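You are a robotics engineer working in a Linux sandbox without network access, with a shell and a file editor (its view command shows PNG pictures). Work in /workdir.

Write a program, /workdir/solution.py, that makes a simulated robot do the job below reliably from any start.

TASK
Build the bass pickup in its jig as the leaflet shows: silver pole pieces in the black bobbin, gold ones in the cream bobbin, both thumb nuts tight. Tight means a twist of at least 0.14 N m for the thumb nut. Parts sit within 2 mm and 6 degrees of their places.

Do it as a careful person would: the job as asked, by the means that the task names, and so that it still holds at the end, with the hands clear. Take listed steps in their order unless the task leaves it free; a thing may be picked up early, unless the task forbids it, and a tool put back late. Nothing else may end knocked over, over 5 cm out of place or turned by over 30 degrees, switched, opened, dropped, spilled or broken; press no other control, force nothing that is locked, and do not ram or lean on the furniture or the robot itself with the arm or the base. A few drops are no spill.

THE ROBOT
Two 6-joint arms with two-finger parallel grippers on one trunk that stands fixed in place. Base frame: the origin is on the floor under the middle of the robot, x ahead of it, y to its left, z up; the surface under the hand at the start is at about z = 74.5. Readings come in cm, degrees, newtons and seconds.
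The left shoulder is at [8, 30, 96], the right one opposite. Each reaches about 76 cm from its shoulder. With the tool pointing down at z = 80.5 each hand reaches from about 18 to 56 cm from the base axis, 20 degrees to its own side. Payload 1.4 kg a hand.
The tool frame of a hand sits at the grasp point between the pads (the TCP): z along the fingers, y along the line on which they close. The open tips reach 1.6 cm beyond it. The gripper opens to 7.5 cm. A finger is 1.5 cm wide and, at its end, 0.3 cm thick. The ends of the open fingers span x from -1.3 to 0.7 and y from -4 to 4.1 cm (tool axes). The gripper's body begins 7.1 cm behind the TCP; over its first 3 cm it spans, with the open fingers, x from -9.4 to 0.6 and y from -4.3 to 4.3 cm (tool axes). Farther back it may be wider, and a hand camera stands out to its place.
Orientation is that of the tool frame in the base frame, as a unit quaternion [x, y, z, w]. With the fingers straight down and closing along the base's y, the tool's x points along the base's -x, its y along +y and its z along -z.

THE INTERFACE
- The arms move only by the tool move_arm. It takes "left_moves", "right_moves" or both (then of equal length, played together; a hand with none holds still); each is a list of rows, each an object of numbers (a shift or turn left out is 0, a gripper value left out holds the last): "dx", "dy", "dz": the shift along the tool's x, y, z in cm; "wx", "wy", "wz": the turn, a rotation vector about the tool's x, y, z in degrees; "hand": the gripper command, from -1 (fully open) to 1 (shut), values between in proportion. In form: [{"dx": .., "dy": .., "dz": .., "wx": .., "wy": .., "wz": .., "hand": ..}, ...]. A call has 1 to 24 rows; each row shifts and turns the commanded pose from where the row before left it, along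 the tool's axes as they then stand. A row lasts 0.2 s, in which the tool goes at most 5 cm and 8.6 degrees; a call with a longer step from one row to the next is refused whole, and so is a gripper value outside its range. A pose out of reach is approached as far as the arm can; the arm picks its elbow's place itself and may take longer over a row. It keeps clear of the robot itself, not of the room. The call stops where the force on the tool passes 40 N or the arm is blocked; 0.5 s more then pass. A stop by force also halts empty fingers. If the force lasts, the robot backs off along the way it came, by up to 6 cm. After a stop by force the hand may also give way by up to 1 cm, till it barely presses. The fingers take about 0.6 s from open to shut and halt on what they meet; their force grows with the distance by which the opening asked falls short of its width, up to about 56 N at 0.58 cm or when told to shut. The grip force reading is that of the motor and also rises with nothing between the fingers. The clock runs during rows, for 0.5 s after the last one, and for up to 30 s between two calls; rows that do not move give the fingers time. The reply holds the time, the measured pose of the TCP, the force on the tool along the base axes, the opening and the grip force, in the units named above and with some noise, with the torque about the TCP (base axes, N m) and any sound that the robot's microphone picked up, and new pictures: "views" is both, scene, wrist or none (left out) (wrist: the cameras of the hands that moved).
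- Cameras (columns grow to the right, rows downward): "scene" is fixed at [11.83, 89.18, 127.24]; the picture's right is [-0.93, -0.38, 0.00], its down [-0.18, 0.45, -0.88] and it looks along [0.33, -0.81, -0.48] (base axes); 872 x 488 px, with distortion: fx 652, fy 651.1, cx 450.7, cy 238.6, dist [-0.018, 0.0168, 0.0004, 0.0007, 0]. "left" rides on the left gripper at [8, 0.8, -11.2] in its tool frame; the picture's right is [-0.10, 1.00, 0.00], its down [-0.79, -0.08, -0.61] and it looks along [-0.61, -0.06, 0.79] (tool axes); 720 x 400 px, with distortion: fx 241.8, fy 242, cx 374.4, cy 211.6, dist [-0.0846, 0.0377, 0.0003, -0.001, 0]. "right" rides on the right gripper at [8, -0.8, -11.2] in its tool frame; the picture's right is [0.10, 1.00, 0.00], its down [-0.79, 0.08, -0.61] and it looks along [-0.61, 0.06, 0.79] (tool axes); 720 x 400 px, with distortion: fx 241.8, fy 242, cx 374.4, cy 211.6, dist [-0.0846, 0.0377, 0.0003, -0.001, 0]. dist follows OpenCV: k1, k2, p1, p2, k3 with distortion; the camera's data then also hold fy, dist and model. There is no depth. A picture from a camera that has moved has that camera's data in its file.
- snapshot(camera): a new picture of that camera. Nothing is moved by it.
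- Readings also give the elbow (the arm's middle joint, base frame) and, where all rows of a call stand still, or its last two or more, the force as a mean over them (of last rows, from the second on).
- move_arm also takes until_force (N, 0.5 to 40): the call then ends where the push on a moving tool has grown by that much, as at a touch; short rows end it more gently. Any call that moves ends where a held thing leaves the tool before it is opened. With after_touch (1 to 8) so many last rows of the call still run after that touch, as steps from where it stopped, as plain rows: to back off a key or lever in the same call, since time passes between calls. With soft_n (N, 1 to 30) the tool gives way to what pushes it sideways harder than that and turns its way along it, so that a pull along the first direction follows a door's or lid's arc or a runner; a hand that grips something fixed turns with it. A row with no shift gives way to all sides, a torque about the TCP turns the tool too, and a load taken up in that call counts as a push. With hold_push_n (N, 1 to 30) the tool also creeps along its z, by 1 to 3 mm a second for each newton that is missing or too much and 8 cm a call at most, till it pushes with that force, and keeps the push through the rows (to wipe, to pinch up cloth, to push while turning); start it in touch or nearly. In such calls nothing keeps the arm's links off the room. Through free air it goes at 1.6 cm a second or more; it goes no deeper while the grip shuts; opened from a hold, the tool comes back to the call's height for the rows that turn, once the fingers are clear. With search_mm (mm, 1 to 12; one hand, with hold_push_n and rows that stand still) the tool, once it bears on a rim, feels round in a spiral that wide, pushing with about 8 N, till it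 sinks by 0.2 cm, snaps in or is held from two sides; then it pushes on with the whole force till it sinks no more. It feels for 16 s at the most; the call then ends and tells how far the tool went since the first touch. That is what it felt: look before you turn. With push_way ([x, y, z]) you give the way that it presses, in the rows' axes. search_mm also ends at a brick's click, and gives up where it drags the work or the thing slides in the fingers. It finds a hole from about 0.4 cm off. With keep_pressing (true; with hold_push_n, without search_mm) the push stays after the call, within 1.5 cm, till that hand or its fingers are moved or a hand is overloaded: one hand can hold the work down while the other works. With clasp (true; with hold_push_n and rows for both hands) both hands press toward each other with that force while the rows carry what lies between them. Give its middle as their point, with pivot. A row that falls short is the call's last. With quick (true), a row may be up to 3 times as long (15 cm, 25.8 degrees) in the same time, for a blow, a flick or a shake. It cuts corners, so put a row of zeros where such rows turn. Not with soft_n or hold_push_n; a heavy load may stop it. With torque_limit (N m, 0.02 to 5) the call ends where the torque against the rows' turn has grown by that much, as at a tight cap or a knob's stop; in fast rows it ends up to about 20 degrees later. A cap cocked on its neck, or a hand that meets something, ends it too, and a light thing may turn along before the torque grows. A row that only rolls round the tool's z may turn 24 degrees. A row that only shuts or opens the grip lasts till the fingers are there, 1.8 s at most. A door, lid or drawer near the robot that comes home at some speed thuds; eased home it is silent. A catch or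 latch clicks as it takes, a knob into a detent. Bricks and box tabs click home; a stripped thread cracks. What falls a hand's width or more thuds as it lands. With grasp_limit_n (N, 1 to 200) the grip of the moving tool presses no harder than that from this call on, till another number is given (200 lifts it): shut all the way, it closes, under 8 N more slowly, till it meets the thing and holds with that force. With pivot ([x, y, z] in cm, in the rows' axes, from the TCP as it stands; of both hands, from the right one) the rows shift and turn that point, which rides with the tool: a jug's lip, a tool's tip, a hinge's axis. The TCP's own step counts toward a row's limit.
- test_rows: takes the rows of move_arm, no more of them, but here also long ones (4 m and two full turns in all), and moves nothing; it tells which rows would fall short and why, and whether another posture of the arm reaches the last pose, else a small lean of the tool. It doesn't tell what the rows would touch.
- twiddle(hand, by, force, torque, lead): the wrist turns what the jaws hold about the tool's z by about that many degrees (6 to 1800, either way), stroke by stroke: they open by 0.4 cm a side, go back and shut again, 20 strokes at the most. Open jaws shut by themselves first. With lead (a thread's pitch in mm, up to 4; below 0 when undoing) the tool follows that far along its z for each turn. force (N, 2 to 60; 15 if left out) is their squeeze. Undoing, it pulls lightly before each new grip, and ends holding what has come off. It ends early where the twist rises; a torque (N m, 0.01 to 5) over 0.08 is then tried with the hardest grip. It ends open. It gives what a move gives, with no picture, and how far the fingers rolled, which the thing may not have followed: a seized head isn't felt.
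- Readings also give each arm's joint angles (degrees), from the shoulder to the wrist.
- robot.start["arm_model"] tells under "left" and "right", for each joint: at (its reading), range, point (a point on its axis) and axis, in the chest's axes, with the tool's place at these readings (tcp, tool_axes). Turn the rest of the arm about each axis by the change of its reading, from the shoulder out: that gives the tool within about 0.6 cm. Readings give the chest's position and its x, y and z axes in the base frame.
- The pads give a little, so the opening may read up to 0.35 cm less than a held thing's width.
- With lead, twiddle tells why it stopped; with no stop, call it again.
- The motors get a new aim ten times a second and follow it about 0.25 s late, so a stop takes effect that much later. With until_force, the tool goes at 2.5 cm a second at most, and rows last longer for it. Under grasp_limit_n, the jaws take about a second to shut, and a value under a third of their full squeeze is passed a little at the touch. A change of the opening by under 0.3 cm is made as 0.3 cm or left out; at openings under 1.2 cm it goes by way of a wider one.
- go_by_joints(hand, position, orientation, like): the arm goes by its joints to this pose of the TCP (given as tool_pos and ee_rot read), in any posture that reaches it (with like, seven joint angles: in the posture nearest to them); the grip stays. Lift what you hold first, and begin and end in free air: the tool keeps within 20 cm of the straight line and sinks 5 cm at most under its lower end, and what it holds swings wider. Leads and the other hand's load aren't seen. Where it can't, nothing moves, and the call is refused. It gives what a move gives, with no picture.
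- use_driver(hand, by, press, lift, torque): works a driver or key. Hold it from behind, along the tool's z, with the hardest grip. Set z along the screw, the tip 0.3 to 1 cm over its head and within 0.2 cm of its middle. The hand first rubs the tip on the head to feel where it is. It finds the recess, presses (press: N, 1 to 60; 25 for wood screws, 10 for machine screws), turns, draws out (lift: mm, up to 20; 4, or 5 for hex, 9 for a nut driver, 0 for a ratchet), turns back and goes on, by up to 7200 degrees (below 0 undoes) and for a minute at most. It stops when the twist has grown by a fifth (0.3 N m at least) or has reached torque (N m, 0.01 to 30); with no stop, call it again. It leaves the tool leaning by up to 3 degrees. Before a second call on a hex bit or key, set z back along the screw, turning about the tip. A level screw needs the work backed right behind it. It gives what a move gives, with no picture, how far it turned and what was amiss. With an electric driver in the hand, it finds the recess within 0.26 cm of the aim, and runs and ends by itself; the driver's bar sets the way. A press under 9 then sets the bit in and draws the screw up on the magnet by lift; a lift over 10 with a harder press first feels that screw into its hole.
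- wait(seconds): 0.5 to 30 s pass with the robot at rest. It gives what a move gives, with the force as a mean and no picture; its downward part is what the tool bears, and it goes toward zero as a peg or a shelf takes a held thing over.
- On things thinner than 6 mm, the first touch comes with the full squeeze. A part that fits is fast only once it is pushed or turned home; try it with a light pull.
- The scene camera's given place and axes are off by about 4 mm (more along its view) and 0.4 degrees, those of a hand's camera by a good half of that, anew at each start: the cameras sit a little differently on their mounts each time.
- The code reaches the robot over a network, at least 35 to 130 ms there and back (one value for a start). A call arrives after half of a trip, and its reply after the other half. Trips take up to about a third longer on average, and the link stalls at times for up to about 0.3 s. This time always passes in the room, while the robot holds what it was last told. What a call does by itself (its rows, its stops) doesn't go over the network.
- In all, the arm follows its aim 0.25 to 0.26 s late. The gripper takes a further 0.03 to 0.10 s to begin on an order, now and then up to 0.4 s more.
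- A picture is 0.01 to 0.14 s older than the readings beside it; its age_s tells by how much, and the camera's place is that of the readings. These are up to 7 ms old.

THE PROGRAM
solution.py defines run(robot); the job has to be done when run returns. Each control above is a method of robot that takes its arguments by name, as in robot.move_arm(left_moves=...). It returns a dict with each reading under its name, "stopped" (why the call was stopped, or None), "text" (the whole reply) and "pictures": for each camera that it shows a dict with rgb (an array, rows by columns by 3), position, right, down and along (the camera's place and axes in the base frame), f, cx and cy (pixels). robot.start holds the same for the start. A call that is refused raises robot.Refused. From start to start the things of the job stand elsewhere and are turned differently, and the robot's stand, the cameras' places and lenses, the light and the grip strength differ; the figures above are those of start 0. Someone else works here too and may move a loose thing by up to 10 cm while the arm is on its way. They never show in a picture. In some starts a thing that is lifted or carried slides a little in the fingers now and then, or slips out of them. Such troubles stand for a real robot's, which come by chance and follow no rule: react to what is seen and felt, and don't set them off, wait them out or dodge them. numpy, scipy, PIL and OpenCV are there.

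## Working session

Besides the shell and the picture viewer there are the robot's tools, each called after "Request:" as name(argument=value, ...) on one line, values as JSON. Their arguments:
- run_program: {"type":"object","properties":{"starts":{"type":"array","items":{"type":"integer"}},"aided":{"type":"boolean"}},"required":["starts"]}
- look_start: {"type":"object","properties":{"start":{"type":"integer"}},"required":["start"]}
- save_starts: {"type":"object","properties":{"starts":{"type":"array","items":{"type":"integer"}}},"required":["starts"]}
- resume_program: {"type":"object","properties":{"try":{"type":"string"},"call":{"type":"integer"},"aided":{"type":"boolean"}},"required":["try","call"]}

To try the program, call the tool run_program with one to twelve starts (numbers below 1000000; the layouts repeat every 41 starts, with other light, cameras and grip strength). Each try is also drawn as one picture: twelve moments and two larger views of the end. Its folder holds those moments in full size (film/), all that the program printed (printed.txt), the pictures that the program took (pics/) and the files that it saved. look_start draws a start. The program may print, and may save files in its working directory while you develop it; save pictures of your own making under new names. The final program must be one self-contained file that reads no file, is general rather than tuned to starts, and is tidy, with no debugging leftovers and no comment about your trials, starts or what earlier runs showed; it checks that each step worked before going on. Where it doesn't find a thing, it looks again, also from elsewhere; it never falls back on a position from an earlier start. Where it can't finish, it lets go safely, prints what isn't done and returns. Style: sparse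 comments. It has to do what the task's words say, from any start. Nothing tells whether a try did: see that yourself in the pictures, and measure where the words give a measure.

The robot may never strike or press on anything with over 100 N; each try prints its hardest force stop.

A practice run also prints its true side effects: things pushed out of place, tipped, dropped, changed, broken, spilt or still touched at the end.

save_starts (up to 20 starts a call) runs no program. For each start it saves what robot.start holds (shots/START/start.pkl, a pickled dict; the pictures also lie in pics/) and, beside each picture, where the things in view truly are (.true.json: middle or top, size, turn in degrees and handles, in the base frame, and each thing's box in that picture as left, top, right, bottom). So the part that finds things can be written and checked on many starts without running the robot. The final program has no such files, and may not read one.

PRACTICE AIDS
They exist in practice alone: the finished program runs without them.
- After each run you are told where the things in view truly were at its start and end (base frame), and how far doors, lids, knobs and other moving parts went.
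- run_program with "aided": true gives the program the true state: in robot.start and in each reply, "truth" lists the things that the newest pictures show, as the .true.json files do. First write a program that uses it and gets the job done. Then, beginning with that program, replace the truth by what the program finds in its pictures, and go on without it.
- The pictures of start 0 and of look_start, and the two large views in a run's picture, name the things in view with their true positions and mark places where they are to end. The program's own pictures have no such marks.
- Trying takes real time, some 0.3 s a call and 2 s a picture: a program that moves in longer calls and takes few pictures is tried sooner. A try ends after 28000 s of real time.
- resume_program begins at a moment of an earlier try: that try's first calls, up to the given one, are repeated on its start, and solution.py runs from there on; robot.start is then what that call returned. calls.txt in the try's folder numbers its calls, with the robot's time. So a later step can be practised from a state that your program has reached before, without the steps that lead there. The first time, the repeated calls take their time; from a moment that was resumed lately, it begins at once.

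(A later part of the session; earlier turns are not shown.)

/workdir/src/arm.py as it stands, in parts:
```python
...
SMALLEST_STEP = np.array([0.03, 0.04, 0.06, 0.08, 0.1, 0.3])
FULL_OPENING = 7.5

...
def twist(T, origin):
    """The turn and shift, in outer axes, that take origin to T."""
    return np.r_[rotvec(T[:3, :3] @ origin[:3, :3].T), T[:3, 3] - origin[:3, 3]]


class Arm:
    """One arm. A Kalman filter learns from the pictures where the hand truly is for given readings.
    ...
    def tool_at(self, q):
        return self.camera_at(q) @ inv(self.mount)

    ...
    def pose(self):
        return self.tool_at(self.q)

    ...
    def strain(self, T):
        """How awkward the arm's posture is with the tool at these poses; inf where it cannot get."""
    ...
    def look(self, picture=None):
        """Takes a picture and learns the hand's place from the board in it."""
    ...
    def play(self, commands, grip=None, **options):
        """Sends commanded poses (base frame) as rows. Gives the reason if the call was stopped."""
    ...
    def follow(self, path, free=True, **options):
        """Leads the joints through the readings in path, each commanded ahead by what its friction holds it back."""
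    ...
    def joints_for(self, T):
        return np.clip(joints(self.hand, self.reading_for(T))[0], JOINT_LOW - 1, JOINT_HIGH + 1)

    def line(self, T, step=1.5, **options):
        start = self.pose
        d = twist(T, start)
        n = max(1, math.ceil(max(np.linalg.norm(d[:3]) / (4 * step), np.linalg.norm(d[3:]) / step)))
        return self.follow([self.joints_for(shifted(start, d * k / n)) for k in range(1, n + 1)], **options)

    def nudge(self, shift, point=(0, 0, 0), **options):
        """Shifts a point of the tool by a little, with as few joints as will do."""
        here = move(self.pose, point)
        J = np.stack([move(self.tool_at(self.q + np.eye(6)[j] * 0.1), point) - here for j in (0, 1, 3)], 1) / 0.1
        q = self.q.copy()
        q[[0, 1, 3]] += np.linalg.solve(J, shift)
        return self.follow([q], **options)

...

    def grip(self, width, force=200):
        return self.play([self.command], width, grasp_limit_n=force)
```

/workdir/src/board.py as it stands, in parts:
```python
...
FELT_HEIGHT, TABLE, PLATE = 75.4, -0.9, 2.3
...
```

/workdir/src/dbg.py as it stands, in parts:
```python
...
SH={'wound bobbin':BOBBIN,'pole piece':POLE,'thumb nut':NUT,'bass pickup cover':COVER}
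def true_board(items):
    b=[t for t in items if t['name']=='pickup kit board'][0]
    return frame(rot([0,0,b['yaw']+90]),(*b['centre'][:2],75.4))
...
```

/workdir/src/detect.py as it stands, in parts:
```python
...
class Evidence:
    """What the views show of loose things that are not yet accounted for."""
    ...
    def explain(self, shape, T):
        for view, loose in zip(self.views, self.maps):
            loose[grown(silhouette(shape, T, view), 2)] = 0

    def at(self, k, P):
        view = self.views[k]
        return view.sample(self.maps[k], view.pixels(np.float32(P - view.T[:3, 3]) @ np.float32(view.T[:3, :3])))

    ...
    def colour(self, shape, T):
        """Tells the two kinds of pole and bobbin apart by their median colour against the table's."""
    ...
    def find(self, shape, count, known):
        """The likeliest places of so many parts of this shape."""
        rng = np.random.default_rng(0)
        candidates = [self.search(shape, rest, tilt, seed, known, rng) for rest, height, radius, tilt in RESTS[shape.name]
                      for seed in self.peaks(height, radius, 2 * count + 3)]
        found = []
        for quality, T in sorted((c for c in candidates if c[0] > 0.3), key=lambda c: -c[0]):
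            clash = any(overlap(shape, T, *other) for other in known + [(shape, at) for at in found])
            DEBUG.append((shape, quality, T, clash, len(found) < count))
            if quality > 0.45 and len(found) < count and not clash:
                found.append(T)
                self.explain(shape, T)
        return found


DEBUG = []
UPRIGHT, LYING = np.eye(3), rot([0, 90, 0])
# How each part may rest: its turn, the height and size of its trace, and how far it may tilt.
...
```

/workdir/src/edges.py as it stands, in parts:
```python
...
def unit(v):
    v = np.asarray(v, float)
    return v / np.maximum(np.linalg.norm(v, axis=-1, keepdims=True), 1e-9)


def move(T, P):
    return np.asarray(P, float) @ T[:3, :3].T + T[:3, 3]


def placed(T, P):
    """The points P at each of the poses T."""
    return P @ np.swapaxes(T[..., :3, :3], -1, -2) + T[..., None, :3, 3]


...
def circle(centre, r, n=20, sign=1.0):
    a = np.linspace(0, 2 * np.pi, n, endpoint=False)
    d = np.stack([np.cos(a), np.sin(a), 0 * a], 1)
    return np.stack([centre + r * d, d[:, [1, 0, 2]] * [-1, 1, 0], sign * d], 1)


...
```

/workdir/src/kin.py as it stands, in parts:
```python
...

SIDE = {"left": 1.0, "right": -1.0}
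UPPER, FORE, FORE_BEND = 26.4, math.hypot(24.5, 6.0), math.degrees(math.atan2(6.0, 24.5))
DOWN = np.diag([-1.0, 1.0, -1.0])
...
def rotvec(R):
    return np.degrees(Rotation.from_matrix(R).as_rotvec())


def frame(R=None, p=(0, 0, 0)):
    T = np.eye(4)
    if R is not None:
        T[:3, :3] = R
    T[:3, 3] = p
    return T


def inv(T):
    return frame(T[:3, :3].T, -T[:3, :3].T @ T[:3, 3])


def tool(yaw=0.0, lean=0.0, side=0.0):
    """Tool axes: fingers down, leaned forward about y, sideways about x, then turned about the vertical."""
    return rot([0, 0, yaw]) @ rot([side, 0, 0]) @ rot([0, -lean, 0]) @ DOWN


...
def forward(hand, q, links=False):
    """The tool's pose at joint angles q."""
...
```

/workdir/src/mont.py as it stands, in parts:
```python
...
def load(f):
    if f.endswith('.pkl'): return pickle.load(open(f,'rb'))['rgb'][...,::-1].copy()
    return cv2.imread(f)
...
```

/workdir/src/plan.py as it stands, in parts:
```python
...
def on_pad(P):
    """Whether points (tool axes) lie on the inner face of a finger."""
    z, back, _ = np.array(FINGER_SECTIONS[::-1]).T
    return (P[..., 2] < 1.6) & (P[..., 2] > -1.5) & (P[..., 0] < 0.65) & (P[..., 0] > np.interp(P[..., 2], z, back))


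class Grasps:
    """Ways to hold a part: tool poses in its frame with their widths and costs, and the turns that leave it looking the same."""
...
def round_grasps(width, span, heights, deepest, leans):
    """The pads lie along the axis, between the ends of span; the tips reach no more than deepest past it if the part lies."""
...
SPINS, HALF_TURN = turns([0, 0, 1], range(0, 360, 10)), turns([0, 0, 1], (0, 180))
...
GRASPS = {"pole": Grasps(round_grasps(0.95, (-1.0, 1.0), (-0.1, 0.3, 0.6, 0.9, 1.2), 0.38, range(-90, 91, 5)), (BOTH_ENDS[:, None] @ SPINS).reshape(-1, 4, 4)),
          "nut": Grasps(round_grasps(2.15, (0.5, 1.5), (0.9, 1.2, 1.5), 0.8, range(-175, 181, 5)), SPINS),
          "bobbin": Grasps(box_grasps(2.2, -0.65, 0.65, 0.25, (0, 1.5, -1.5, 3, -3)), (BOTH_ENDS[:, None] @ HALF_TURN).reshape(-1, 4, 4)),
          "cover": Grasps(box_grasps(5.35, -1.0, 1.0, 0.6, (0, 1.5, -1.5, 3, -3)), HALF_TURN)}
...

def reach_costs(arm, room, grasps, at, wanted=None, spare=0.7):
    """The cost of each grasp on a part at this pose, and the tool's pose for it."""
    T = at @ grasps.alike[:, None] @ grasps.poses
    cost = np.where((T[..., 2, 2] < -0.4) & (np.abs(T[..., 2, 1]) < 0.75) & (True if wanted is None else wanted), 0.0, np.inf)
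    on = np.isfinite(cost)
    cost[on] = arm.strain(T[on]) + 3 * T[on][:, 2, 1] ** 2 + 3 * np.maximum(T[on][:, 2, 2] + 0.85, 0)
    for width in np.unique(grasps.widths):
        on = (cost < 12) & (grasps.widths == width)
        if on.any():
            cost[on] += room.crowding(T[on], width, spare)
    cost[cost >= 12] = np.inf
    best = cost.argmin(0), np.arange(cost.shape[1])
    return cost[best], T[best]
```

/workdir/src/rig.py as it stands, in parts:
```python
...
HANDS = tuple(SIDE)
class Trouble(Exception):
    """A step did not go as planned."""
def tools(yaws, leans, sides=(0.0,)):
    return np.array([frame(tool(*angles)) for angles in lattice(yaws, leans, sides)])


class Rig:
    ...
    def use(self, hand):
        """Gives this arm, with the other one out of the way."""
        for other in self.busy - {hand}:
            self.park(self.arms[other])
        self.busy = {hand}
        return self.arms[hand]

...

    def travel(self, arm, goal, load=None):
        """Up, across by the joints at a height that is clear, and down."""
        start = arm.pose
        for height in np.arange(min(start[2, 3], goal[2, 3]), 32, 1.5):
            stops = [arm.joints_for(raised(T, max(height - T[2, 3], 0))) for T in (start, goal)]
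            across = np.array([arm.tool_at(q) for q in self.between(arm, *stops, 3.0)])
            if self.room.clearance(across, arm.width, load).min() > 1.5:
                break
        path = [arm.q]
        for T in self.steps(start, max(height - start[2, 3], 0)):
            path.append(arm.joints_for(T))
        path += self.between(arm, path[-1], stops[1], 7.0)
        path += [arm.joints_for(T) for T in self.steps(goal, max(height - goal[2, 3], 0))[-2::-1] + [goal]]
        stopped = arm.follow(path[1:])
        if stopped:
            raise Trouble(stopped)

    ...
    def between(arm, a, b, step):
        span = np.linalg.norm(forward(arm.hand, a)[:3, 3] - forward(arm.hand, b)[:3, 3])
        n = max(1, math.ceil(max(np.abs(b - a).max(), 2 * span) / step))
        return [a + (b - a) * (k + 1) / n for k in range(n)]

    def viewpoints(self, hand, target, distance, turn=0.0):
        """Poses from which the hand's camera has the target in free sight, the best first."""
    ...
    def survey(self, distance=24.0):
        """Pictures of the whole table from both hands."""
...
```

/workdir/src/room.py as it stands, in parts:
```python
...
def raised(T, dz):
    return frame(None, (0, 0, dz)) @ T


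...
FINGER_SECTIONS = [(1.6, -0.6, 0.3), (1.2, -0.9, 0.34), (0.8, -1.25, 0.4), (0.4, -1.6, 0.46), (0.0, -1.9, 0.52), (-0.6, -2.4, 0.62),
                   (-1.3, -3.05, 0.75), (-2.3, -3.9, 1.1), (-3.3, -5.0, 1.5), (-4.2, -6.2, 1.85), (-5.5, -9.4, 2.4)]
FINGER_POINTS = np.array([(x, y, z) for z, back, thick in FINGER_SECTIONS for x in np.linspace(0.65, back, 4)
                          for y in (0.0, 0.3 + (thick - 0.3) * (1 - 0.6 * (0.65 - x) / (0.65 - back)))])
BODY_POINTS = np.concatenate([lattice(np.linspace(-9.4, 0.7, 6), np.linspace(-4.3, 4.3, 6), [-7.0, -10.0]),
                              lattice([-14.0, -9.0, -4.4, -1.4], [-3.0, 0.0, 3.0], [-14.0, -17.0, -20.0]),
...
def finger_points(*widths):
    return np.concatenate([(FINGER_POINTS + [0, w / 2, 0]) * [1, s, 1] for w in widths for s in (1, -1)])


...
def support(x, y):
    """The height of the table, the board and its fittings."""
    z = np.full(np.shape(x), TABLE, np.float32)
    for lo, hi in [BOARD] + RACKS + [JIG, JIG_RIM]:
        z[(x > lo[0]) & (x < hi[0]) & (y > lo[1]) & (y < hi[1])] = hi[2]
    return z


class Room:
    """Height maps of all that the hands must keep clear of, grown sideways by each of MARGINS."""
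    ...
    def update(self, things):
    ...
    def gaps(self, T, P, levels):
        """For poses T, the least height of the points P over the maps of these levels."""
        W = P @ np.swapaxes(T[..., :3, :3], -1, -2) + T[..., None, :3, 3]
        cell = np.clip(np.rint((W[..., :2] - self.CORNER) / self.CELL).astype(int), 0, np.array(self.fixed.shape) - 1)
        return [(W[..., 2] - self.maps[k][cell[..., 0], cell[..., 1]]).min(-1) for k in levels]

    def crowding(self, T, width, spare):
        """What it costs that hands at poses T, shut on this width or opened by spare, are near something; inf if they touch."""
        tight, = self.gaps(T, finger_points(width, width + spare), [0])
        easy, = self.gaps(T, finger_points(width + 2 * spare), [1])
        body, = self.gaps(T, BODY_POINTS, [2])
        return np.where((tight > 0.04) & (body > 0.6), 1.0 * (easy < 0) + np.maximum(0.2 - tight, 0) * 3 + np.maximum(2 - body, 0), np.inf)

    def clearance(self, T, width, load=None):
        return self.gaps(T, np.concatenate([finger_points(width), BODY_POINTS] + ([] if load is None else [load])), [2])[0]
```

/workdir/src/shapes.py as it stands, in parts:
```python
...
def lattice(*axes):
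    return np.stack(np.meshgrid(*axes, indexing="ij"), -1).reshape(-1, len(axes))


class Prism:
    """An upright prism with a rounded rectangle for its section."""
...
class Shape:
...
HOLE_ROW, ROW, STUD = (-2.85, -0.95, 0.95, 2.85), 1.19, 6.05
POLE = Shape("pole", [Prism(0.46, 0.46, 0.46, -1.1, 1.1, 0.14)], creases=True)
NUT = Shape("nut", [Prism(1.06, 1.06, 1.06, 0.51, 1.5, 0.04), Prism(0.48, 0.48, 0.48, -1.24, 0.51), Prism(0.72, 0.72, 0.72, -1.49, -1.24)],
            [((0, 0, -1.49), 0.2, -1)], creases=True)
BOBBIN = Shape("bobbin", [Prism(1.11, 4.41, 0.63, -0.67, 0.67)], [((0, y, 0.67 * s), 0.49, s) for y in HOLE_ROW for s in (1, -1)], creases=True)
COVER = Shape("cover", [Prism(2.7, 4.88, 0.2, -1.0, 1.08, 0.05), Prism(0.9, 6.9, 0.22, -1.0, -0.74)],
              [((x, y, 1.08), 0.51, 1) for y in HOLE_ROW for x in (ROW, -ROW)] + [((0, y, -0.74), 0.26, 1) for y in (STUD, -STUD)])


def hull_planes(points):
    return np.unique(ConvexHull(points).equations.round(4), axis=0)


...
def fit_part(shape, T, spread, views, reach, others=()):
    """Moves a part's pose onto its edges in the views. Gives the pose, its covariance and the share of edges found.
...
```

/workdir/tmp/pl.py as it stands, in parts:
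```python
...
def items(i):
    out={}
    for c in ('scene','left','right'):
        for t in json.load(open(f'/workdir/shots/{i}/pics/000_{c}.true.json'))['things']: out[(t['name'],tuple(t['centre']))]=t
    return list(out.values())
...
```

View /workdir/tmp/m.png

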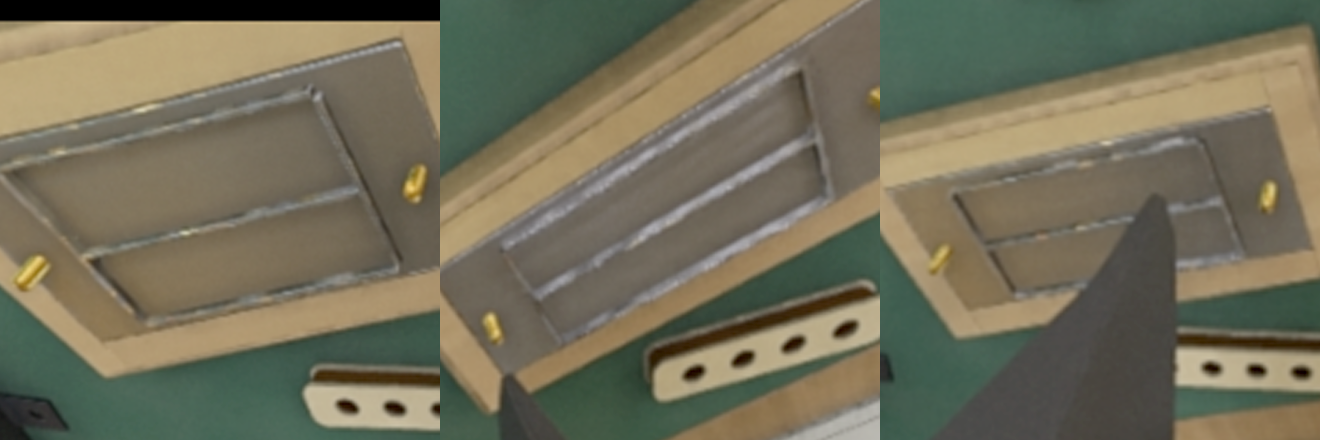

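```bash
cd /workdir/src; python3 - <<'E'
s=open('arm.py').read()
a=s.index('    def nudge('); b=s.index('    def grip(')
s=s[:a]+'''    def sunk(self, q, point, height):
        """The joints q with the shoulder turned till a point of the tool is at this height."""
        q, step = q.copy(), np.array([0, 0.1, 0, 0, 0, 0])
        for _ in range(2):
            a, b = (move(self.tool_at(p), point)[2] for p in (q, q + step))
            q += step * (height - a) / (b - a)
        return q

    def sink(self, point, height):
        """Moves by the shoulder alone, so that the other joints stay where their friction holds them."""
        goal = self.sunk(self.q, point, height)
        n = 1 + int(abs(move(self.pose, point)[2] - height) / 0.3)
        return self.follow([self.q + (goal - self.q) * (k + 1) / n for k in range(n)], free=False)

    def aim(self, points, goals, tolerance=0.04, tries=10):
        """Inches a few joints till sinking will bring the points of the tool onto their goals. Gives the miss that is left."""
        points, goals = np.atleast_2d(points), np.atleast_2d(goals)
        middle, height, extra = points.mean(0), goals[:, 2].mean(), np.zeros(6)

        def entry(q):
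            return move(self.tool_at(self.sunk(q, middle, height)), points)[:, :2].ravel()

        for k in range(tries + 1):
            if not 0.12 < move(self.pose, middle)[2] - height < 1.0:
                self.sink(middle, height + 0.5)
            miss = goals[:, :2].ravel() - entry(self.q)
            worst = np.linalg.norm(miss.reshape(-1, 2), axis=1).max()
            if worst < tolerance or k == tries:
                return worst
            J = np.stack([entry(self.q + 0.1 * step) - entry(self.q) for step in np.eye(6)], 1) / 0.1
            rise = np.array([move(self.tool_at(self.q + 0.1 * step) - self.pose, middle)[2] for step in np.eye(6)]) / 0.1
            lever, plans = np.linalg.norm(J, axis=0) / math.sqrt(len(points)), []
            for chosen in ([5, 2], [5, 3], [0, 2], [0, 3], [5, 0]) if len(points) == 1 else ([0, 2, 5], [0, 3, 5], [0, 2, 4], [0, 3, 4]):
                d = np.zeros(6)
                d[chosen] = np.linalg.lstsq(J[:, chosen], miss, rcond=None)[0]
                d *= np.abs(d) * lever > 0.6 * tolerance
                plans.append((np.linalg.norm(miss - J @ d) + (d != 0) @ (JITTER * lever) + 0.2 * abs(rise @ d) + 0.02 * np.abs(d).sum(), d))
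            d, before = min(plans, key=lambda plan: plan[0])[1], self.q
            command = self.q + d + np.sign(d) * (0.5 + extra) * self.lag
            command[1] -= 0.4 * (k % 2)
            self.play([forward(self.hand, command)])
            extra = np.where((self.q - before) * d < 0.3 * d ** 2, extra + 0.2, 0)
            note("    aim %.2f" % worst, d, self.q - before)

'''+s[b:]
s=s.replace('FULL_OPENING = 7.5','JITTER = np.array([0.05, 0.1, 0.08, 0.12, 0.12, 0.15])\nFULL_OPENING = 7.5')
open('arm.py','w').write(s)
s=open('kin.py').read()
s=s.replace('SIDE = {','note = print  # dev\nSIDE = {',1)
open('kin.py','w').write(s)
s=open('shapes.py').read()
s=s.replace('''

def hull_planes''','''
STUD_POST = Shape("stud", [Prism(0.2, 0.2, 0.2, -0.65, 0.65, 0.08)])
RAILS = Shape("rails", [Prism(2.5, 4.6, 0.05, -0.15, 0.15)])


def hull_planes''',1).replace('''Prism(0.2, 0.2, 0.2, -0.65, 0.65, 0.08)])
RAILS''','''Prism(0.2, 0.2, 0.2, -0.65, 0.65, 0.08)])
RAILS''').replace(''' for y in (STUD, -STUD)])

STUD_POST''',''' for y in (STUD, -STUD)])
STUD_POST''')
open('shapes.py','w').write(s)
s=open('plan.py').read()
s=s.replace('''    cost[on] = arm.strain(T[on]) + 3 * T[on][:, 2, 1] ** 2 + 3 * np.maximum(T[on][:, 2, 2] + 0.85, 0)
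''','''    sight = unit(placed(T[on], arm.mount[None, :3, 3])[:, 0] - at[:3, 3])[:, 2]
    cost[on] = arm.strain(T[on]) + 3 * T[on][:, 2, 1] ** 2 + 2 * np.maximum(T[on][:, 2, 2] + 0.85, 0) + 3 * np.maximum(0.7 - sight, 0) ** 2
''')
open('plan.py','w').write(s)
E
cat > bench.py <<'E'
from rig import *

STOCK = ((COVER, 1), (BOBBIN, 2), (NUT, 2), (POLE, 8))


class Part:
    def __init__(self, shape):
        self.shape, self.pose, self.tint, self.fitted = shape, None, None, False


def backed(T, distance):
    """The pose drawn back upward in the plane of its fingers."""
    return frame(None, distance * unit([0, 0, 1] - T[2, 1] * T[:3, 1])) @ T


def spread_in(R, turn, shift):
    """A covariance of turns and shifts that are given along the axes R."""
    both = np.kron(np.eye(2), R)
    return both @ np.diag(np.r_[turn, shift]) ** 2 @ both.T


class Bench(Rig):
    """Finding, taking and setting down the parts."""

    def __init__(self, robot):
        super().__init__(robot)
        self.parts = [Part(shape) for shape, count in STOCK for _ in range(count)]
        self.studs = [frame(None, (0, y, PLATE + 0.65)) for y in (-STUD, STUD)]
        self.held, self.holder, self.in_hand, self.held_width = None, None, None, 0.0

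    def things(self, but=None, near=None):
        found = [(p.shape, p.pose) for p in self.parts if p is not but and p is not self.held and p.pose is not None]
        return [(shape, T) for shape, T in found if near is None or np.linalg.norm(T[:3, 3] - near[:3, 3]) < shape.radius + 7]

    def map_room(self, but=None):
        self.room.update(self.things(but) + [(STUD_POST, T) for T in self.studs] + [(RAILS, frame(None, (0, 0, PLATE + 0.15)))])

    def take_stock(self, views):
        """Looks in the views for the parts whose place is not known."""
        evidence = Evidence(views, self.board)
        for thing in self.things():
            evidence.explain(*thing)
        for shape, _ in STOCK:
            missing = [p for p in self.parts if p.shape is shape and p.pose is None]
            for part, T in zip(missing, evidence.find(shape, len(missing), self.things()) if missing else []):
                part.pose, part.tint = T, evidence.colour(shape, T)
                note("found", shape.name, T[:3, 3], T[:3, 2], part.tint)
        self.map_room()

    def views_of(self, targets, distance, turns):
        """Pictures of the targets from these sides, by the hand that sees them better."""
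        views = []
        for target, turn in zip(targets, turns):
            options = {hand: self.viewpoints(hand, target, distance, turn) for hand in HANDS}
            hand = min(HANDS, key=lambda h: np.min(options[h][1], initial=np.inf) + 1.5 * (h not in self.busy))
            if len(options[hand][0]):
                arm = self.use(hand)
                if arm.width < FULL_OPENING - 0.1:
                    self.travel(arm, options[hand][0][0], opening=FULL_OPENING)
                else:
                    self.travel(arm, options[hand][0][0])
                views.append(arm.look())
        return views

    def look_for(self, part, place):
        """Seeks a part round the place where it was last, then all over the table."""
        part.pose = None
        self.map_room()
        place, views = np.r_[place[:2], 0.5], []
        for shifts, distance, turns in (([(0, 0, 0)] * 2, 21, (-35, 35)), ([(7, 7, 0), (7, -7, 0), (-7, -7, 0), (-7, 7, 0)], 21, (0, 0, 0, 0))):
            views += self.views_of(place + shifts, distance, turns)
            self.take_stock(views)
            if part.pose is not None:
                return
        self.take_stock(views + self.survey())

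    def refit(self, part, views, reach=0.6):
        """Measures a part anew where it rests. Tells whether it is there."""
        spread = spread_in(np.eye(3), (0.5, 0.5, 4), (reach / 2, reach / 2, 0.02))
        T, _, share = fit_part(part.shape, part.pose, spread, views, reach, self.things(part, part.pose))
        note("  refit", part.shape.name, "share %.2f" % share, twist(T, part.pose), [v.agree for v in views])
        if share > 0.3:
            part.pose = T
        return share > 0.3

    def spots(self, part, toward, count=5):
        """Free, flat places where a part can be set down."""
        self.map_room(part)
        size = part.shape.radius
        P = move(inv(self.board), lattice(np.arange(28, 54, 2.0), np.arange(-46, 47, 2.0), [FELT_HEIGHT]))
        ring = np.concatenate([circle(np.zeros(3), r, 16)[:, 0] for r in np.linspace(0.1, 1, 5)])
        ground, around = support(P[:, 0], P[:, 1]), P[:, None] + ring * (size + 0.6)
        flat = np.ptp(support(around[..., 0], around[..., 1]), axis=1) < 0.01
        T = np.array([frame(None, (*p[:2], z)) for p, z in zip(P, ground)])
        free = flat & (ground < 0.1) & (self.room.gaps(T, ring * (size + 1.2), [1])[0] > -1.0)
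        roomy = sum(np.maximum(self.room.gaps(T, ring * (size + more), [2])[0], -2) for more in (1, 3, 6))
        cost = np.linalg.norm(P - toward, axis=1) / 20 + np.abs(move(self.board, P)[:, 0] - 42) / 8 - roomy / 2 - ground
        chosen = []
        for k in np.flatnonzero(free)[np.argsort(cost[free])]:
            if len(chosen) < count and all(np.linalg.norm(T[k, :3, 3] - other[:3, 3]) > 12 for other in chosen):
                chosen.append(T[k])
        return chosen

    def rests(self, part, toward):
        """Poses in which the part may be set down on its way."""
        shape, headings = part.shape, turns([0, 0, 1], range(0, 360 if part.shape is NUT else 180, 30))
        ways = [np.eye(4), *(headings @ frame(LYING))] if shape in (POLE, NUT) else headings
        return [spot @ raised(way, -move(way, shape.points)[:, 2].min()) for spot in self.spots(part, toward) for way in ways]

    def route(self, part, goal):
        """The first leg of a part's best way to its goal: the hand, its pose and width at the part, and where to go with it."""
        grasps = GRASPS[part.shape.name]
        self.map_room(part)

        def costs(at):
            return np.array([reach_costs(arm, self.room, grasps, at)[0] for arm in self.arms.values()])

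        start, end = costs(part.pose) + [[0.3 * (hand not in self.busy)] for hand in HANDS], costs(goal)
        legs, targets, onward = (start + end + grasps.costs)[None], [goal], np.zeros(1)
        if legs.min() > REGRASP + 1:
            rests = self.rests(part, (part.pose[:3, 3] + goal[:3, 3]) / 2)
            there = np.array([costs(at) for at in rests])
            last = (there + end + grasps.costs).min((1, 2)) + REGRASP
            more = np.array([((c + there + grasps.costs).min((1, 2)) + last).min() for c in there]) + REGRASP
            legs, targets = np.r_[legs, start + there + grasps.costs], targets + rests
            onward = np.r_[0, np.minimum(last, more)]
        total = legs + onward[:, None, None]
        if not np.isfinite(total.min()):
            raise Trouble(f"no way to take the {part.shape.name}")
        leg, hand, k = np.unravel_index(total.argmin(), total.shape)
        arm = self.arms[HANDS[hand]]
        note("route", part.shape.name, part.pose[:3, 3], arm.hand, "cost %.1f direct %.1f" % (total.min(), total[0].min()), "to", targets[leg][:3, 3], targets[leg][:3, 2], "G", rotvec(DOWN @ grasps.poses[k][:3, :3]), grasps.poses[k][:3, 3])
        return arm, reach_costs(arm, self.room, grasps, part.pose)[1][k], grasps.widths[k], targets[leg]

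    def pick(self, part, arm, T, width):
        self.use(arm.hand)
        self.map_room(part)
        spare = next((s for s in (1.8, 1.4, 1.0) if self.room.gaps(T, finger_points(width + s), [1])[0] > 0), 0.8)
        grasp = inv(part.pose) @ T
        self.map_room()
        self.travel(arm, backed(T, part.shape.size[2] / 2 + 2.5), opening=width + spare)
        for k in range(6):
            if not self.refit(part, [arm.look()], 0.3 if k else 0.6):
                arm.line(backed(arm.pose, 3.0))
                self.look_for(part, part.pose[:3, 3])
                raise Trouble(f"the {part.shape.name} was not where it had been")
            T = part.pose @ grasp
            off = twist(T, arm.pose)
            note("  off", off, arm.q)
            if np.linalg.norm(off[3:5]) < 0.17 + 0.03 * k and abs(off[5]) < 0.11 + 0.03 * k:
                break
            arm.line(T, 1.0)
        arm.grip(0, GRIP[part.shape.name])
        note("  closed", arm.width, width)
        if not width - 0.45 < arm.width < width + 0.3:
            arm.grip(width + spare)
            arm.line(backed(arm.pose, 3.0))
            self.look_for(part, part.pose[:3, 3])
            raise Trouble(f"the fingers missed the {part.shape.name}")
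        view = arm.look()
        centred = frame(None, -view.tool[:3, 1] * move(inv(view.tool), part.pose[:3, 3])[1] * (part.shape in (POLE, NUT)))
        part.pose = centred @ part.pose
        self.refit(part, [view], 0.3)
        self.held, self.holder, self.in_hand, self.held_width = part, arm, inv(view.tool) @ part.pose, arm.width
        note("  in hand", self.in_hand[:3, 3], self.in_hand[:3, 2])
        self.map_room()
        self.check(arm.line(backed(arm.pose, 2.5), 1.0))

    def check(self, stopped=None):
        """Makes sure that the part is still in the hand."""
        if self.holder.width < self.held_width - 0.4 or stopped:
            raise Trouble(stopped or "the part slipped out")

    def see_held(self):
        """Measures where the part sits in the fingers."""
        arm, shape = self.holder, self.held.shape
        view = arm.look()
        T = view.tool @ self.in_hand
        spread = spread_in(view.tool[:3, :3], (0.7, 2, 0.7), (0.12, 0.05, 0.12))
        T, _, share = fit_part(shape, T, spread, [view], 0.3, self.things(near=T))
        note("  held", shape.name, "share %.2f" % share, twist(inv(view.tool) @ T, self.in_hand), view.agree)
        self.in_hand = inv(view.tool) @ T
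        return view

    def carry(self, target, height):
        """Brings the held part to this height over its target. Gives the pose that it is to take there."""
        arm, shape = self.holder, self.held.shape
        grasps = Grasps([(inv(self.in_hand), self.held_width, 0.0)], GRASPS[shape.name].alike)
        cost, T = reach_costs(arm, self.room, grasps, target, spare=0.5)
        note("carry cost", cost)
        if not np.isfinite(cost[0]):
            raise Trouble(f"the {shape.name} sits badly in the hand")
        self.travel(arm, raised(T[0], height), move(self.in_hand, shape.points))
        self.check()
        return T[0] @ self.in_hand

    def lower(self, pose):
        """Moves the held part onto this pose and lets go."""
        arm = self.holder
        for height in (0.6, -0.1):
            self.see_held()
            goal = raised(pose, height) @ inv(self.in_hand)
            self.check(arm.line(goal, 0.5, free=height > 0))
            note("  lower", twist(arm.pose, goal))
        self.release(pose)

    def release(self, pose, spare=0.8):
        arm, part = self.holder, self.held
        arm.grip(self.held_width + spare)
        part.pose, self.held = pose, None
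        arm.line(backed(arm.pose, 2.5), 0.7)
        self.map_room()

    def fetch(self, part, goal):
        """Ends with the part in a hand that can put it at its goal."""
        for _ in range(5):
            arm, T, width, target = self.route(part, goal)
            self.pick(part, arm, T, width)
            if target is goal:
                return
            self.lower(self.carry(target, 1.5))
        raise Trouble(f"the {part.shape.name} cannot be taken the right way")


REGRASP = 2.0
GRIP = {"pole": 25, "nut": 25, "bobbin": 20, "cover": 15}
E
python3 - <<'E'
s=open('rig.py').read()
s=s.replace('def travel(self, arm, goal, load=None):','def travel(self, arm, goal, load=None, opening=None):')
s=s.replace("self.room.clearance(across, arm.width, load)","self.room.clearance(across, max(arm.width, opening or 0), load)")
s=s.replace('''        stopped = arm.follow(path[1:])
''','''        stopped = arm.follow(path[1:], **({} if opening is None else {"grip": opening, "grasp_limit_n": 200}))
''')
open('rig.py','w').write(s)
s=open('bench.py').read()
s=s.replace('''                if arm.width < FULL_OPENING - 0.1:
                    self.travel(arm, options[hand][0][0], opening=FULL_OPENING)
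                else:
                    self.travel(arm, options[hand][0][0])
''','''                self.travel(arm, options[hand][0][0], opening=FULL_OPENING)
''')
open('bench.py','w').write(s)
s=open('detect.py').read()
s=s.replace("            DEBUG.append((shape, quality, T, clash, len(found) < count))","            DEBUG.append((shape, quality, T, clash, len(found) < count))  # dev").replace("DEBUG = []\n","DEBUG = []  # dev\n")
open('detect.py','w').write(s)
E
grep -n "def play" -A22 arm.py | head -30
```

```text
139:    def play(self, commands, grip=None, **options):
140-        """Sends commanded poses (base frame) as rows. Gives the reason if the call was stopped."""
141-        rows, last = [], self.command
142-        for T in commands:
143-            d = twist(T, last)
144-            n = max(1, math.ceil(max(np.linalg.norm(d[:3]) / 8.3, np.linalg.norm(d[3:]) / 4.8)))
145-            for k in range(n):
146-                step = inv(shifted(last, d * k / n)) @ shifted(last, d * (k + 1) / n)
147-                rows.append(dict(zip(("dx", "dy", "dz", "wx", "wy", "wz"), np.r_[step[:3, 3], rotvec(step[:3, :3])].tolist())))
148-            last = T
149-        if grip is not None:
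150-            rows[0]["hand"] = float(np.clip(1 - 2 * grip / FULL_OPENING, -1, 1))
151-        for k in range(0, len(rows), 24):
152-            self.take(self.robot.move_arm(**{self.hand + "_moves": rows[k:k + 24]}, **options))
153-            if self.reply["stopped"]:
154-                stopped = self.reply["stopped"]
155-                self.sync()
156-                return stopped
157-        self.command = last
158-        return None
159-
160-    def sync(self):
161-        """Makes the commanded pose known again."""
```

```bash
cd /workdir/src; python3 - <<'E'
s=open('arm.py').read()
s=s.replace('''    def play(self, commands, grip=None, **options):
        """Sends commanded poses (base frame) as rows. Gives the reason if the call was stopped."""
        rows, last = [], self.command
        for T in commands:
''','''    def play(self, commands, openings={}, **options):
        """Sends commanded poses (base frame) as rows, with openings by their numbers. Gives the reason if the call was stopped."""
        rows, last = [], self.command
        for number, T in enumerate(commands):
''')
s=s.replace('''            last = T
        if grip is not None:
            rows[0]["hand"] = float(np.clip(1 - 2 * grip / FULL_OPENING, -1, 1))
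''','''            if number in openings:
                rows[-1]["hand"] = float(np.clip(1 - 2 * openings[number] / FULL_OPENING, -1, 1))
            last = T
''')
s=s.replace("return self.play([self.command], width, grasp_limit_n=force)","return self.play([self.command], {0: width}, grasp_limit_n=force)")
open('arm.py','w').write(s)
s=open('rig.py').read()
s=s.replace('''        path += self.between(arm, path[-1], stops[1], 7.0)
''','''        options = {} if opening is None else {"openings": {len(path) - 1: opening}, "grasp_limit_n": 200}
        path += self.between(arm, path[-1], stops[1], 7.0)
''').replace('''**({} if opening is None else {"grip": opening, "grasp_limit_n": 200}))''','**options)')
open('rig.py','w').write(s)
s=open('plan.py').read()
s=s.replace('''def reach_costs(arm, room, grasps, at, wanted=None, spare=0.7):
    """The cost of each grasp on a part at this pose, and the tool's pose for it."""''','''def all_costs(arm, room, grasps, at, spare=0.7):
    """The costs and the tool's poses for a part at this pose, by the part's turns and the grasps."""''')
s=s.replace(" & (True if wanted is None else wanted)","")
s=s.replace('''    cost[cost >= 12] = np.inf
''','''    return np.where(cost < 12, cost, np.inf), T


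def reach_costs(*args, **options):
    """The least cost of each grasp, and the tool's pose for it."""
    cost, T = all_costs(*args, **options)
''')
open('plan.py','w').write(s)
s=open('bench.py').read()
a=s.index('    def see_held'); b=s.index('    def carry')
s=s[:a]+'''    def see_held(self):
        """Measures where the part sits in the fingers; how far it is from the camera cannot be seen."""
        arm, shape = self.holder, self.held.shape
        view = arm.look()
        T = view.tool @ self.in_hand
        sight = unit(T[:3, 3] - view.T[:3, 3])
        spread = spread_in(view.tool[:3, :3], (0.7, 1.0, 0.7), (0, 0, 0))
        spread[3:, 3:] = 0.12 ** 2 * (np.eye(3) - 0.97 * np.outer(sight, sight))
        T, _, share = fit_part(shape, T, spread, [view], 0.3, self.things(near=T))
        note("  held", shape.name, "share %.2f" % share, twist(inv(view.tool) @ T, self.in_hand), view.agree, truth(self, shape, T))
        self.in_hand = inv(view.tool) @ T
        return view

'''+s[b:]
s=s.replace('''[v.agree for v in views])''','''[v.agree for v in views], truth(self, part.shape, T))''')
s=s.replace('''class Part:''','''def truth(bench, shape, T): return bench.robot.error(shape, T)  # dev
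class Part:''')
open('bench.py','w').write(s)
E
cat > job.py <<'E'
from bench import *

BOBBIN_TOP = PLATE + 1.3
TURNING = Grasps(round_grasps(2.15, (0.5, 1.5), (1.2, 1.4), 9.0, range(-30, 51, 5)), SPINS)


def squared(T, alike):
    """The one of a part's like poses that is turned least."""
    poses = T @ alike
    return poses[np.trace(poses, axis1=1, axis2=2).argmax()]


class Job(Bench):
    def find_studs(self):
        views = self.views_of([T[:3, 3] * [1, 0.5, 1] for T in self.studs for _ in range(2)], 15, (-40, 40, 40, -40))
        for k, T in enumerate(self.studs):
            self.studs[k], _, share = fit_part(STUD_POST, T, spread_in(np.eye(3), [0.1] * 3, (0.1, 0.1, 0.01)), views, 0.18, self.things(near=T))
            note("stud", self.studs[k][:3, 3], share, self.robot.plate())

    def see_in_jig(self, part, heights):
        """Measures a part that has been let go in the jig."""
        views = self.views_of([part.pose[:3, 3]] * 2, 16, (-40, 40))
        spread, others = spread_in(np.eye(3), (2, 6, 3), [0.25] * 3), self.things(part, part.pose)
        T, _, share = max((fit_part(part.shape, frame(part.pose[:3, :3], (*part.pose[:2, 3], z)), spread, views, reach, others)
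                           for z in heights for reach in (0.3, 0.6)), key=lambda fit: fit[2])
        note("  in jig", T[:3, 3], rotvec(squared(T, GRASPS[part.shape.name].alike)[:3, :3]), "share %.2f" % share, truth(self, part.shape, T))
        if share < 0.3:
            self.look_for(part, part.pose[:3, 3])
            raise Trouble(f"the {part.shape.name} is not where it was put")
        part.pose = squared(T, GRASPS[part.shape.name].alike)

    def shove(self, part, point, way, distance):
        """Pushes a part's side at this point with the tips of the shut fingers."""
        way, T = np.asarray(way, float), tools(np.arange(-180, 180, 15), np.arange(-40, 46, 10), np.arange(-50, 51, 10))
        tips = placed(T, TIP_POINTS)
        T[:, 2, 3] = point[2] - tips[..., 2].min(1)
        low = tips[..., 2] + T[:, 2, 3:] < move(part.pose, part.shape.points)[:, 2].max()
        ahead = np.where(low, tips @ way, -9)
        front = ahead > ahead.max(1, keepdims=True) - 0.06
        touch = (tips * front[..., None]).sum(1) / front.sum(1)[:, None]
        T[:, :2, 3] = point[:2] - touch[:, :2]
        start, end = (frame(None, s * way) @ T for s in (-0.45, distance))
        self.map_room(part)
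        cost = np.array([arm.strain(T) + 1.5 * (hand not in self.busy) for hand, arm in self.arms.items()])
        cost += 2 * (touch[:, 2] + T[:, 2, 3] - point[2]) + 2 * (1 + T[:, 2, 2])
        on = np.isfinite(cost).any(0)
        cost[:, on] += self.room.crowding(start[on], 0, 0) + self.room.crowding(T[on], 0, 0)
        if not np.isfinite(cost.min()):
            raise Trouble(f"no way to push the {part.shape.name}")
        hand, k = np.unravel_index(cost.argmin(), cost.shape)
        arm = self.use(HANDS[hand])
        self.map_room()
        self.travel(arm, raised(start[k], 2.0), opening=0.0)
        arm.look()
        arm.line(start[k], 0.7)
        arm.look()
        note("  shove", way, distance, cost.min(), rotvec(T[k, :3, :3] @ DOWN), twist(arm.pose, start[k]))
        if abs(arm.pose[2, 3] - T[k, 2, 3]) > 0.12:
            arm.line(start[k], 0.7)
        arm.line(end[k], 0.15, free=False)
        note("   end", twist(arm.pose, end[k]))
        arm.line(frame(None, -0.3 * way) @ arm.pose, 0.3)
        arm.line(raised(arm.pose, 2.5))

    def fit_bobbin(self, part, x):
        """Lays the bobbin on the rails a little short of its pocket and pushes it in."""
        seat = np.array([x, 0, PLATE + 0.65])
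        if np.linalg.norm(part.pose[:3, 3] - seat) > 1.6:
            side = np.sign(min((move(inv(self.board), (6, 30 * s, 0))[1] for s in SIDE.values()), key=abs))
            short = frame(None, seat + (-0.4 if x > 0 else -0.8, 0.35 * side, 0.3))
            self.fetch(part, short)
            self.lower(self.carry(short, 1.5))
        for _ in range(7):
            self.see_in_jig(part, (seat[2], seat[2] + 0.25))
            off, turn = seat - part.pose[:3, 3], rotvec(part.pose[:3, :3])
            if np.abs(off[:2]).max() < 0.16 and off[2] > -0.09 and np.abs(turn[:2]).max() < 4:
                part.pose = frame(rot([0, 0, turn[2]]), (*part.pose[:2, 3], seat[2]))
                return
            axis = 1 if abs(off[1]) > 0.13 else 0
            way = np.eye(3)[axis] * np.sign(off[axis])
            point = move(part.pose, -way * part.shape.size / 2)
            self.shove(part, np.r_[point[:2], PLATE + 0.7], way, abs(off[axis]) + 0.2)
            part.pose[axis, 3] = seat[axis]
        raise Trouble("the bobbin will not drop into its pocket")

    def engage(self, pose, mouths, depth):
        """Lowers the held part from this pose, at which it just meets its mates at the mouths, till it is on or in them."""
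        arm, shape, rim = self.holder, self.held.shape, mouths[0][2]
        self.see_held()
        self.check(arm.line(raised(pose, 0.55) @ inv(self.in_hand), 0.7))
        for _ in range(10):
            self.see_held()
            tips = move(self.in_hand @ inv(pose), mouths)
            middle = tips.mean(0)
            left = arm.aim(tips, mouths)
            arm.sink(middle, rim - 0.5)
            d1 = rim - move(arm.pose, middle)[2]
            if d1 > 0.15:
                arm.sink(middle, rim - depth - 0.15)
            self.check()
            view = arm.look()
            T = view.tool @ self.in_hand
            others = self.things(near=T)
            inside, _, s1 = fit_part(shape, frame(T[:3, :3], (*pose[:2, 3], T[2, 3])), spread_in(np.eye(3), [0.7] * 3, (0.04, 0.04, 0.3)), [view], 0.4, others)
            on_rim, _, s2 = fit_part(shape, frame(T[:3, :3], (*T[:2, 3], pose[2, 3])), spread_in(np.eye(3), [0.7] * 3, (0.2, 0.2, 0.03)), [view], 0.4, others)
            felt, seen = pose[2, 3] - T[2, 3], pose[2, 3] - inside[2, 3]
            note("  peck left %.2f d1 %.2f felt %.2f seen %.2f" % (left, d1, felt, seen), "shares %.2f %.2f" % (s1, s2), "T", twist(T, pose), "rim", twist(on_rim, pose), "true", truth(self, shape, pose), arm.q)
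            if felt > 0.3 and seen > 0.3:
                self.in_hand = inv(view.tool) @ inside
                return
            self.in_hand = inv(view.tool) @ on_rim
            arm.sink(move(self.in_hand @ inv(pose), mouths).mean(0), rim + 0.5)
        raise Trouble(f"the {shape.name} will not go on")

    def fit_pole(self, part, bobbin, y):
        mouth = move(bobbin.pose, (0, y, 0.65))
        goal = frame(None, mouth + (0, 0, 0.3))
        self.fetch(part, goal)
        pose = raised(self.carry(goal, 2.3), 0.8)
        self.engage(pose, [mouth], 0.7)
        self.release(raised(pose, -1.3), 0.6)
        self.see_in_jig(part, (PLATE + 1.1, PLATE + 1.5))

    def fit_cover(self, part):
        a, b = (T[:3, 3] for T in self.studs)
        goal = frame(rot([0, 0, math.degrees(math.atan2(a[0] - b[0], b[1] - a[1]))]), (*(a + b)[:2] / 2, BOBBIN_TOP + 0.5))
        self.fetch(part, goal)
        pose = raised(self.carry(goal, 2.3), 0.5)
        self.engage(pose, [a + (0, 0, 0.65), b + (0, 0, 0.65)], 0.7)
        self.release(raised(pose, -1.3))
        self.see_in_jig(part, (PLATE + 1.0, PLATE + 1.4))

    def start_nut(self, part, stud):
        goal = raised(stud, 1.55)
        self.fetch(part, goal)
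        pose = raised(self.carry(goal, 2.0), 0.6)
        self.engage(pose, [stud[:3, 3] + (0, 0, 0.65)], 0.6)
        self.release(raised(pose, -0.6))

    def tighten(self, part):
        self.map_room(part)
        seat, best = frame(None, (*part.pose[:2, 3], 4.1)), (-np.inf,)
        for hand, arm in self.arms.items():
            cost, T = all_costs(arm, self.room, TURNING, seat, 0.9)
            for steps in range(2, 13):
                runs = np.array([np.roll(cost, -k, 0) for k in range(steps + 1)])
                worth = math.log(steps) - 0.25 * runs.max(0) - 0.25 * runs.mean(0) - 0.3 * TURNING.costs
                first, k = np.unravel_index(worth.argmax(), worth.shape)
                if worth[first, k] > best[0]:
                    best = (worth[first, k], hand, [T[(first + n) % len(SPINS), k] for n in range(steps, -1, -1)])
        _, hand, stroke = best
        arm, turned = self.use(hand), 0.0
        note("tighten", hand, len(stroke), best[0], rotvec(stroke[0][:3, :3] @ DOWN), rotvec(stroke[-1][:3, :3] @ DOWN))
        self.map_room()
        self.travel(arm, raised(stroke[0], 3.0), opening=3.1)
        arm.look()
        count = 0
        while turned < 7.3 * 360:
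            height = max(0.4 - 0.07 * turned / 360, 0)
            arm.line(raised(stroke[0], height))
            if count % 4 == 0 or count < 3:
                view = arm.look()
                self.refit(part, [view], 0.3)
            if np.linalg.norm(twist(raised(stroke[0], height), arm.pose)[3:]) > 0.17:
                arm.line(raised(stroke[0], height))
            start = arm.pose
            arm.grip(0, 33)
            path = [arm.joints_for(raised(T, height - 0.2)) for T in stroke]
            arm.follow([q for a, b in zip(path, path[1:]) for q in ((a + b) / 2, b)], free=False)
            turned -= twist(arm.pose, start)[2]
            r = arm.reply
            note("  stroke", count, "%.0f" % turned, r[hand + "_wrist_torque"], r[hand + "_ft_force"], arm.width, r[hand + "_grip_force"], twist(start, raised(stroke[0], height))[3:], twist(arm.pose, raised(stroke[-1], height))[2:], path[-1] - arm.q)
            arm.grip(3.1)
            if count % 4 == 0 or count < 3:
                arm.look()
            arm.follow([arm.joints_for(raised(T, height + 0.1)) for T in stroke[-2:0:-1]])
            part.pose, count = raised(seat, height), count + 1
        arm.line(backed(arm.pose, 3.0))
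E
python3 - <<'E'
s=open('/workdir/src/room.py').read()
s=s.replace('''BODY_POINTS =''','''TIP_POINTS = np.array([(x, s * np.interp(-z, -SECTIONS[0], SECTIONS[2]), z) for z in np.arange(1.6, -0.3, -0.15) for s in (1, -1)
                       for x in np.linspace(0.65, np.interp(-z, -SECTIONS[0], SECTIONS[1]), 3)])
BODY_POINTS =''',1).replace('FINGER_POINTS = np','SECTIONS = np.array(FINGER_SECTIONS).T\nFINGER_POINTS = np',1)
open('/workdir/src/room.py','w').write(s)
s=open('/workdir/src/plan.py').read()
s=s.replace('''    z, back, _ = np.array(FINGER_SECTIONS[::-1]).T
''','').replace("np.interp(P[..., 2], z, back)","np.interp(-P[..., 2], -SECTIONS[0], SECTIONS[1])")
open('/workdir/src/plan.py','w').write(s)
E
cat > xp.py <<'E'
import sys,pickle,time,os,traceback
from dbg import *
from job import *
class Wrap:
    """practice wrapper: counts calls, keeps the newest truth"""
    def __init__(s,robot,calls=0,B=None):
        s.robot=robot; s.start=robot.start; s.calls=calls; s.truth=robot.start.get('truth') or []; s.Refused=robot.Refused; s.B=B; s.time=0; s.pics=0
        s.out=sys.stdout; sys.stdout=open('log.txt','w',buffering=1); s.note_truth()
        for name in ('move_arm','snapshot','go_by_joints','twiddle','wait','test_rows'):
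            def wrap(f,name=name):
                def g(**kw):
                    r=f(**kw); s.calls+=1; s.last=r; s.time=r.get('time_s',s.time); s.pics+=name=='snapshot'
                    if r.get('truth'): s.truth=r['truth']; s.note_truth()
                    if r.get('stopped'): print('!! stopped',r['stopped'],s.calls)
                    if 'sound' in r.get('text',''): print('!! ',[l for l in r['text'].split('\n') if 'sound' in l],s.calls)
                    return r
                return g
            setattr(s,name,wrap(getattr(robot,name)))
    def note_truth(s):
        if s.B is None and any(t['name']=='pickup kit board' for t in s.truth): s.B=true_board(s.truth)
    def error(s,shape,T):
        c=[(move(inv(s.B),t['centre'])-T[:3,3],t['tilt'],(t['yaw']-rotvec(s.B[:3,:3])[2])%180-90) for t in s.truth if SH.get(t['name']) is shape] if s.B is not None else []
        if not c: return '#%d'%s.calls
        d,tilt,yaw=min(c,key=lambda c:np.linalg.norm(c[0])); return 'TRUE%s t%d y%.0f #%d'%(d,tilt,yaw,s.calls)
    def plate(s):
        return [(move(inv(s.B),t['centre']),t['yaw']) for t in s.truth if t['name']=='pickup baseplate']
def save(job,name):
    x=job.robot; room=job.room; job.room=None
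    for o in (job,*job.arms.values()): o.robot=None
    for a in job.arms.values(): a.reply={k:v for k,v in a.reply.items() if k!='pictures'}
    pickle.dump((job,x.calls,x.B,[p.shape.name for p in job.parts]),open(name+'.state','wb'))
    for o in (job,*job.arms.values()): o.robot=x
    job.room=room; print('=== saved',name,'call',x.calls,'time',x.time,'pics',x.pics)
def restore(robot,f):
    job,calls,B,names=pickle.load(open(f,'rb')); x=Wrap(robot,calls,B) if robot else None
    for o in (job,*job.arms.values()): o.robot=x
    for p,n in zip(job.parts,names): p.shape={s.name:s for s in (POLE,NUT,BOBBIN,COVER)}[n]
    job.room=Room(job.board); job.map_room()
    return job
def keep_views():
    old=Arm.look
    def look(s,picture=None):
        v=old(s,picture); v.truth=s.robot.truth; v.hand=s.hand; v.q=s.q; dumpv([v],'v%04d.view'%s.robot.calls); return v
    Arm.look=look
def dumpv(views,f):
    imgs=[v.img for v in views]
    for v in views: v.img=None
    pickle.dump(views,open(f,'wb'))
    for v,i in zip(views,imgs): v.img=i
def loadv(f):
    V=pickle.load(open(f,'rb'))
    for v in (V if isinstance(V,list) else [V]): v.img=cv2.GaussianBlur(v.rgb.astype(np.float32),(0,0),.6)
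    return V
E
cat > ../solution.py <<'E'
import sys
sys.path.insert(0,'/workdir/src')
from xp import *
def run(robot):
    x=Wrap(robot); keep_views()
    try:
        j=Job(x); j.take_stock(j.survey()); j.find_studs(); save(j,'stock')
        black,cream=sorted((p for p in j.parts if p.shape is BOBBIN),key=lambda p:p.tint)
        j.fit_bobbin(cream,ROW); save(j,'cream'); j.fit_bobbin(black,-ROW); save(j,'black')
        poles=sorted((p for p in j.parts if p.shape is POLE),key=lambda p:p.tint)
        for k,p in enumerate(poles[:2]):
            j.fit_pole(p,cream if k<4 else black,HOLE_ROW[k%4]); save(j,'pole%d'%k)
    except Exception: traceback.print_exc(file=sys.stdout)
    sys.stdout=x.out
E
cd ..; python3 -c "
import sys; sys.path.insert(0,'src')
import xp"; df -h /workdir | tail -1
```

```text
/dev/vda        252G  2.9G   79G   4% /
```

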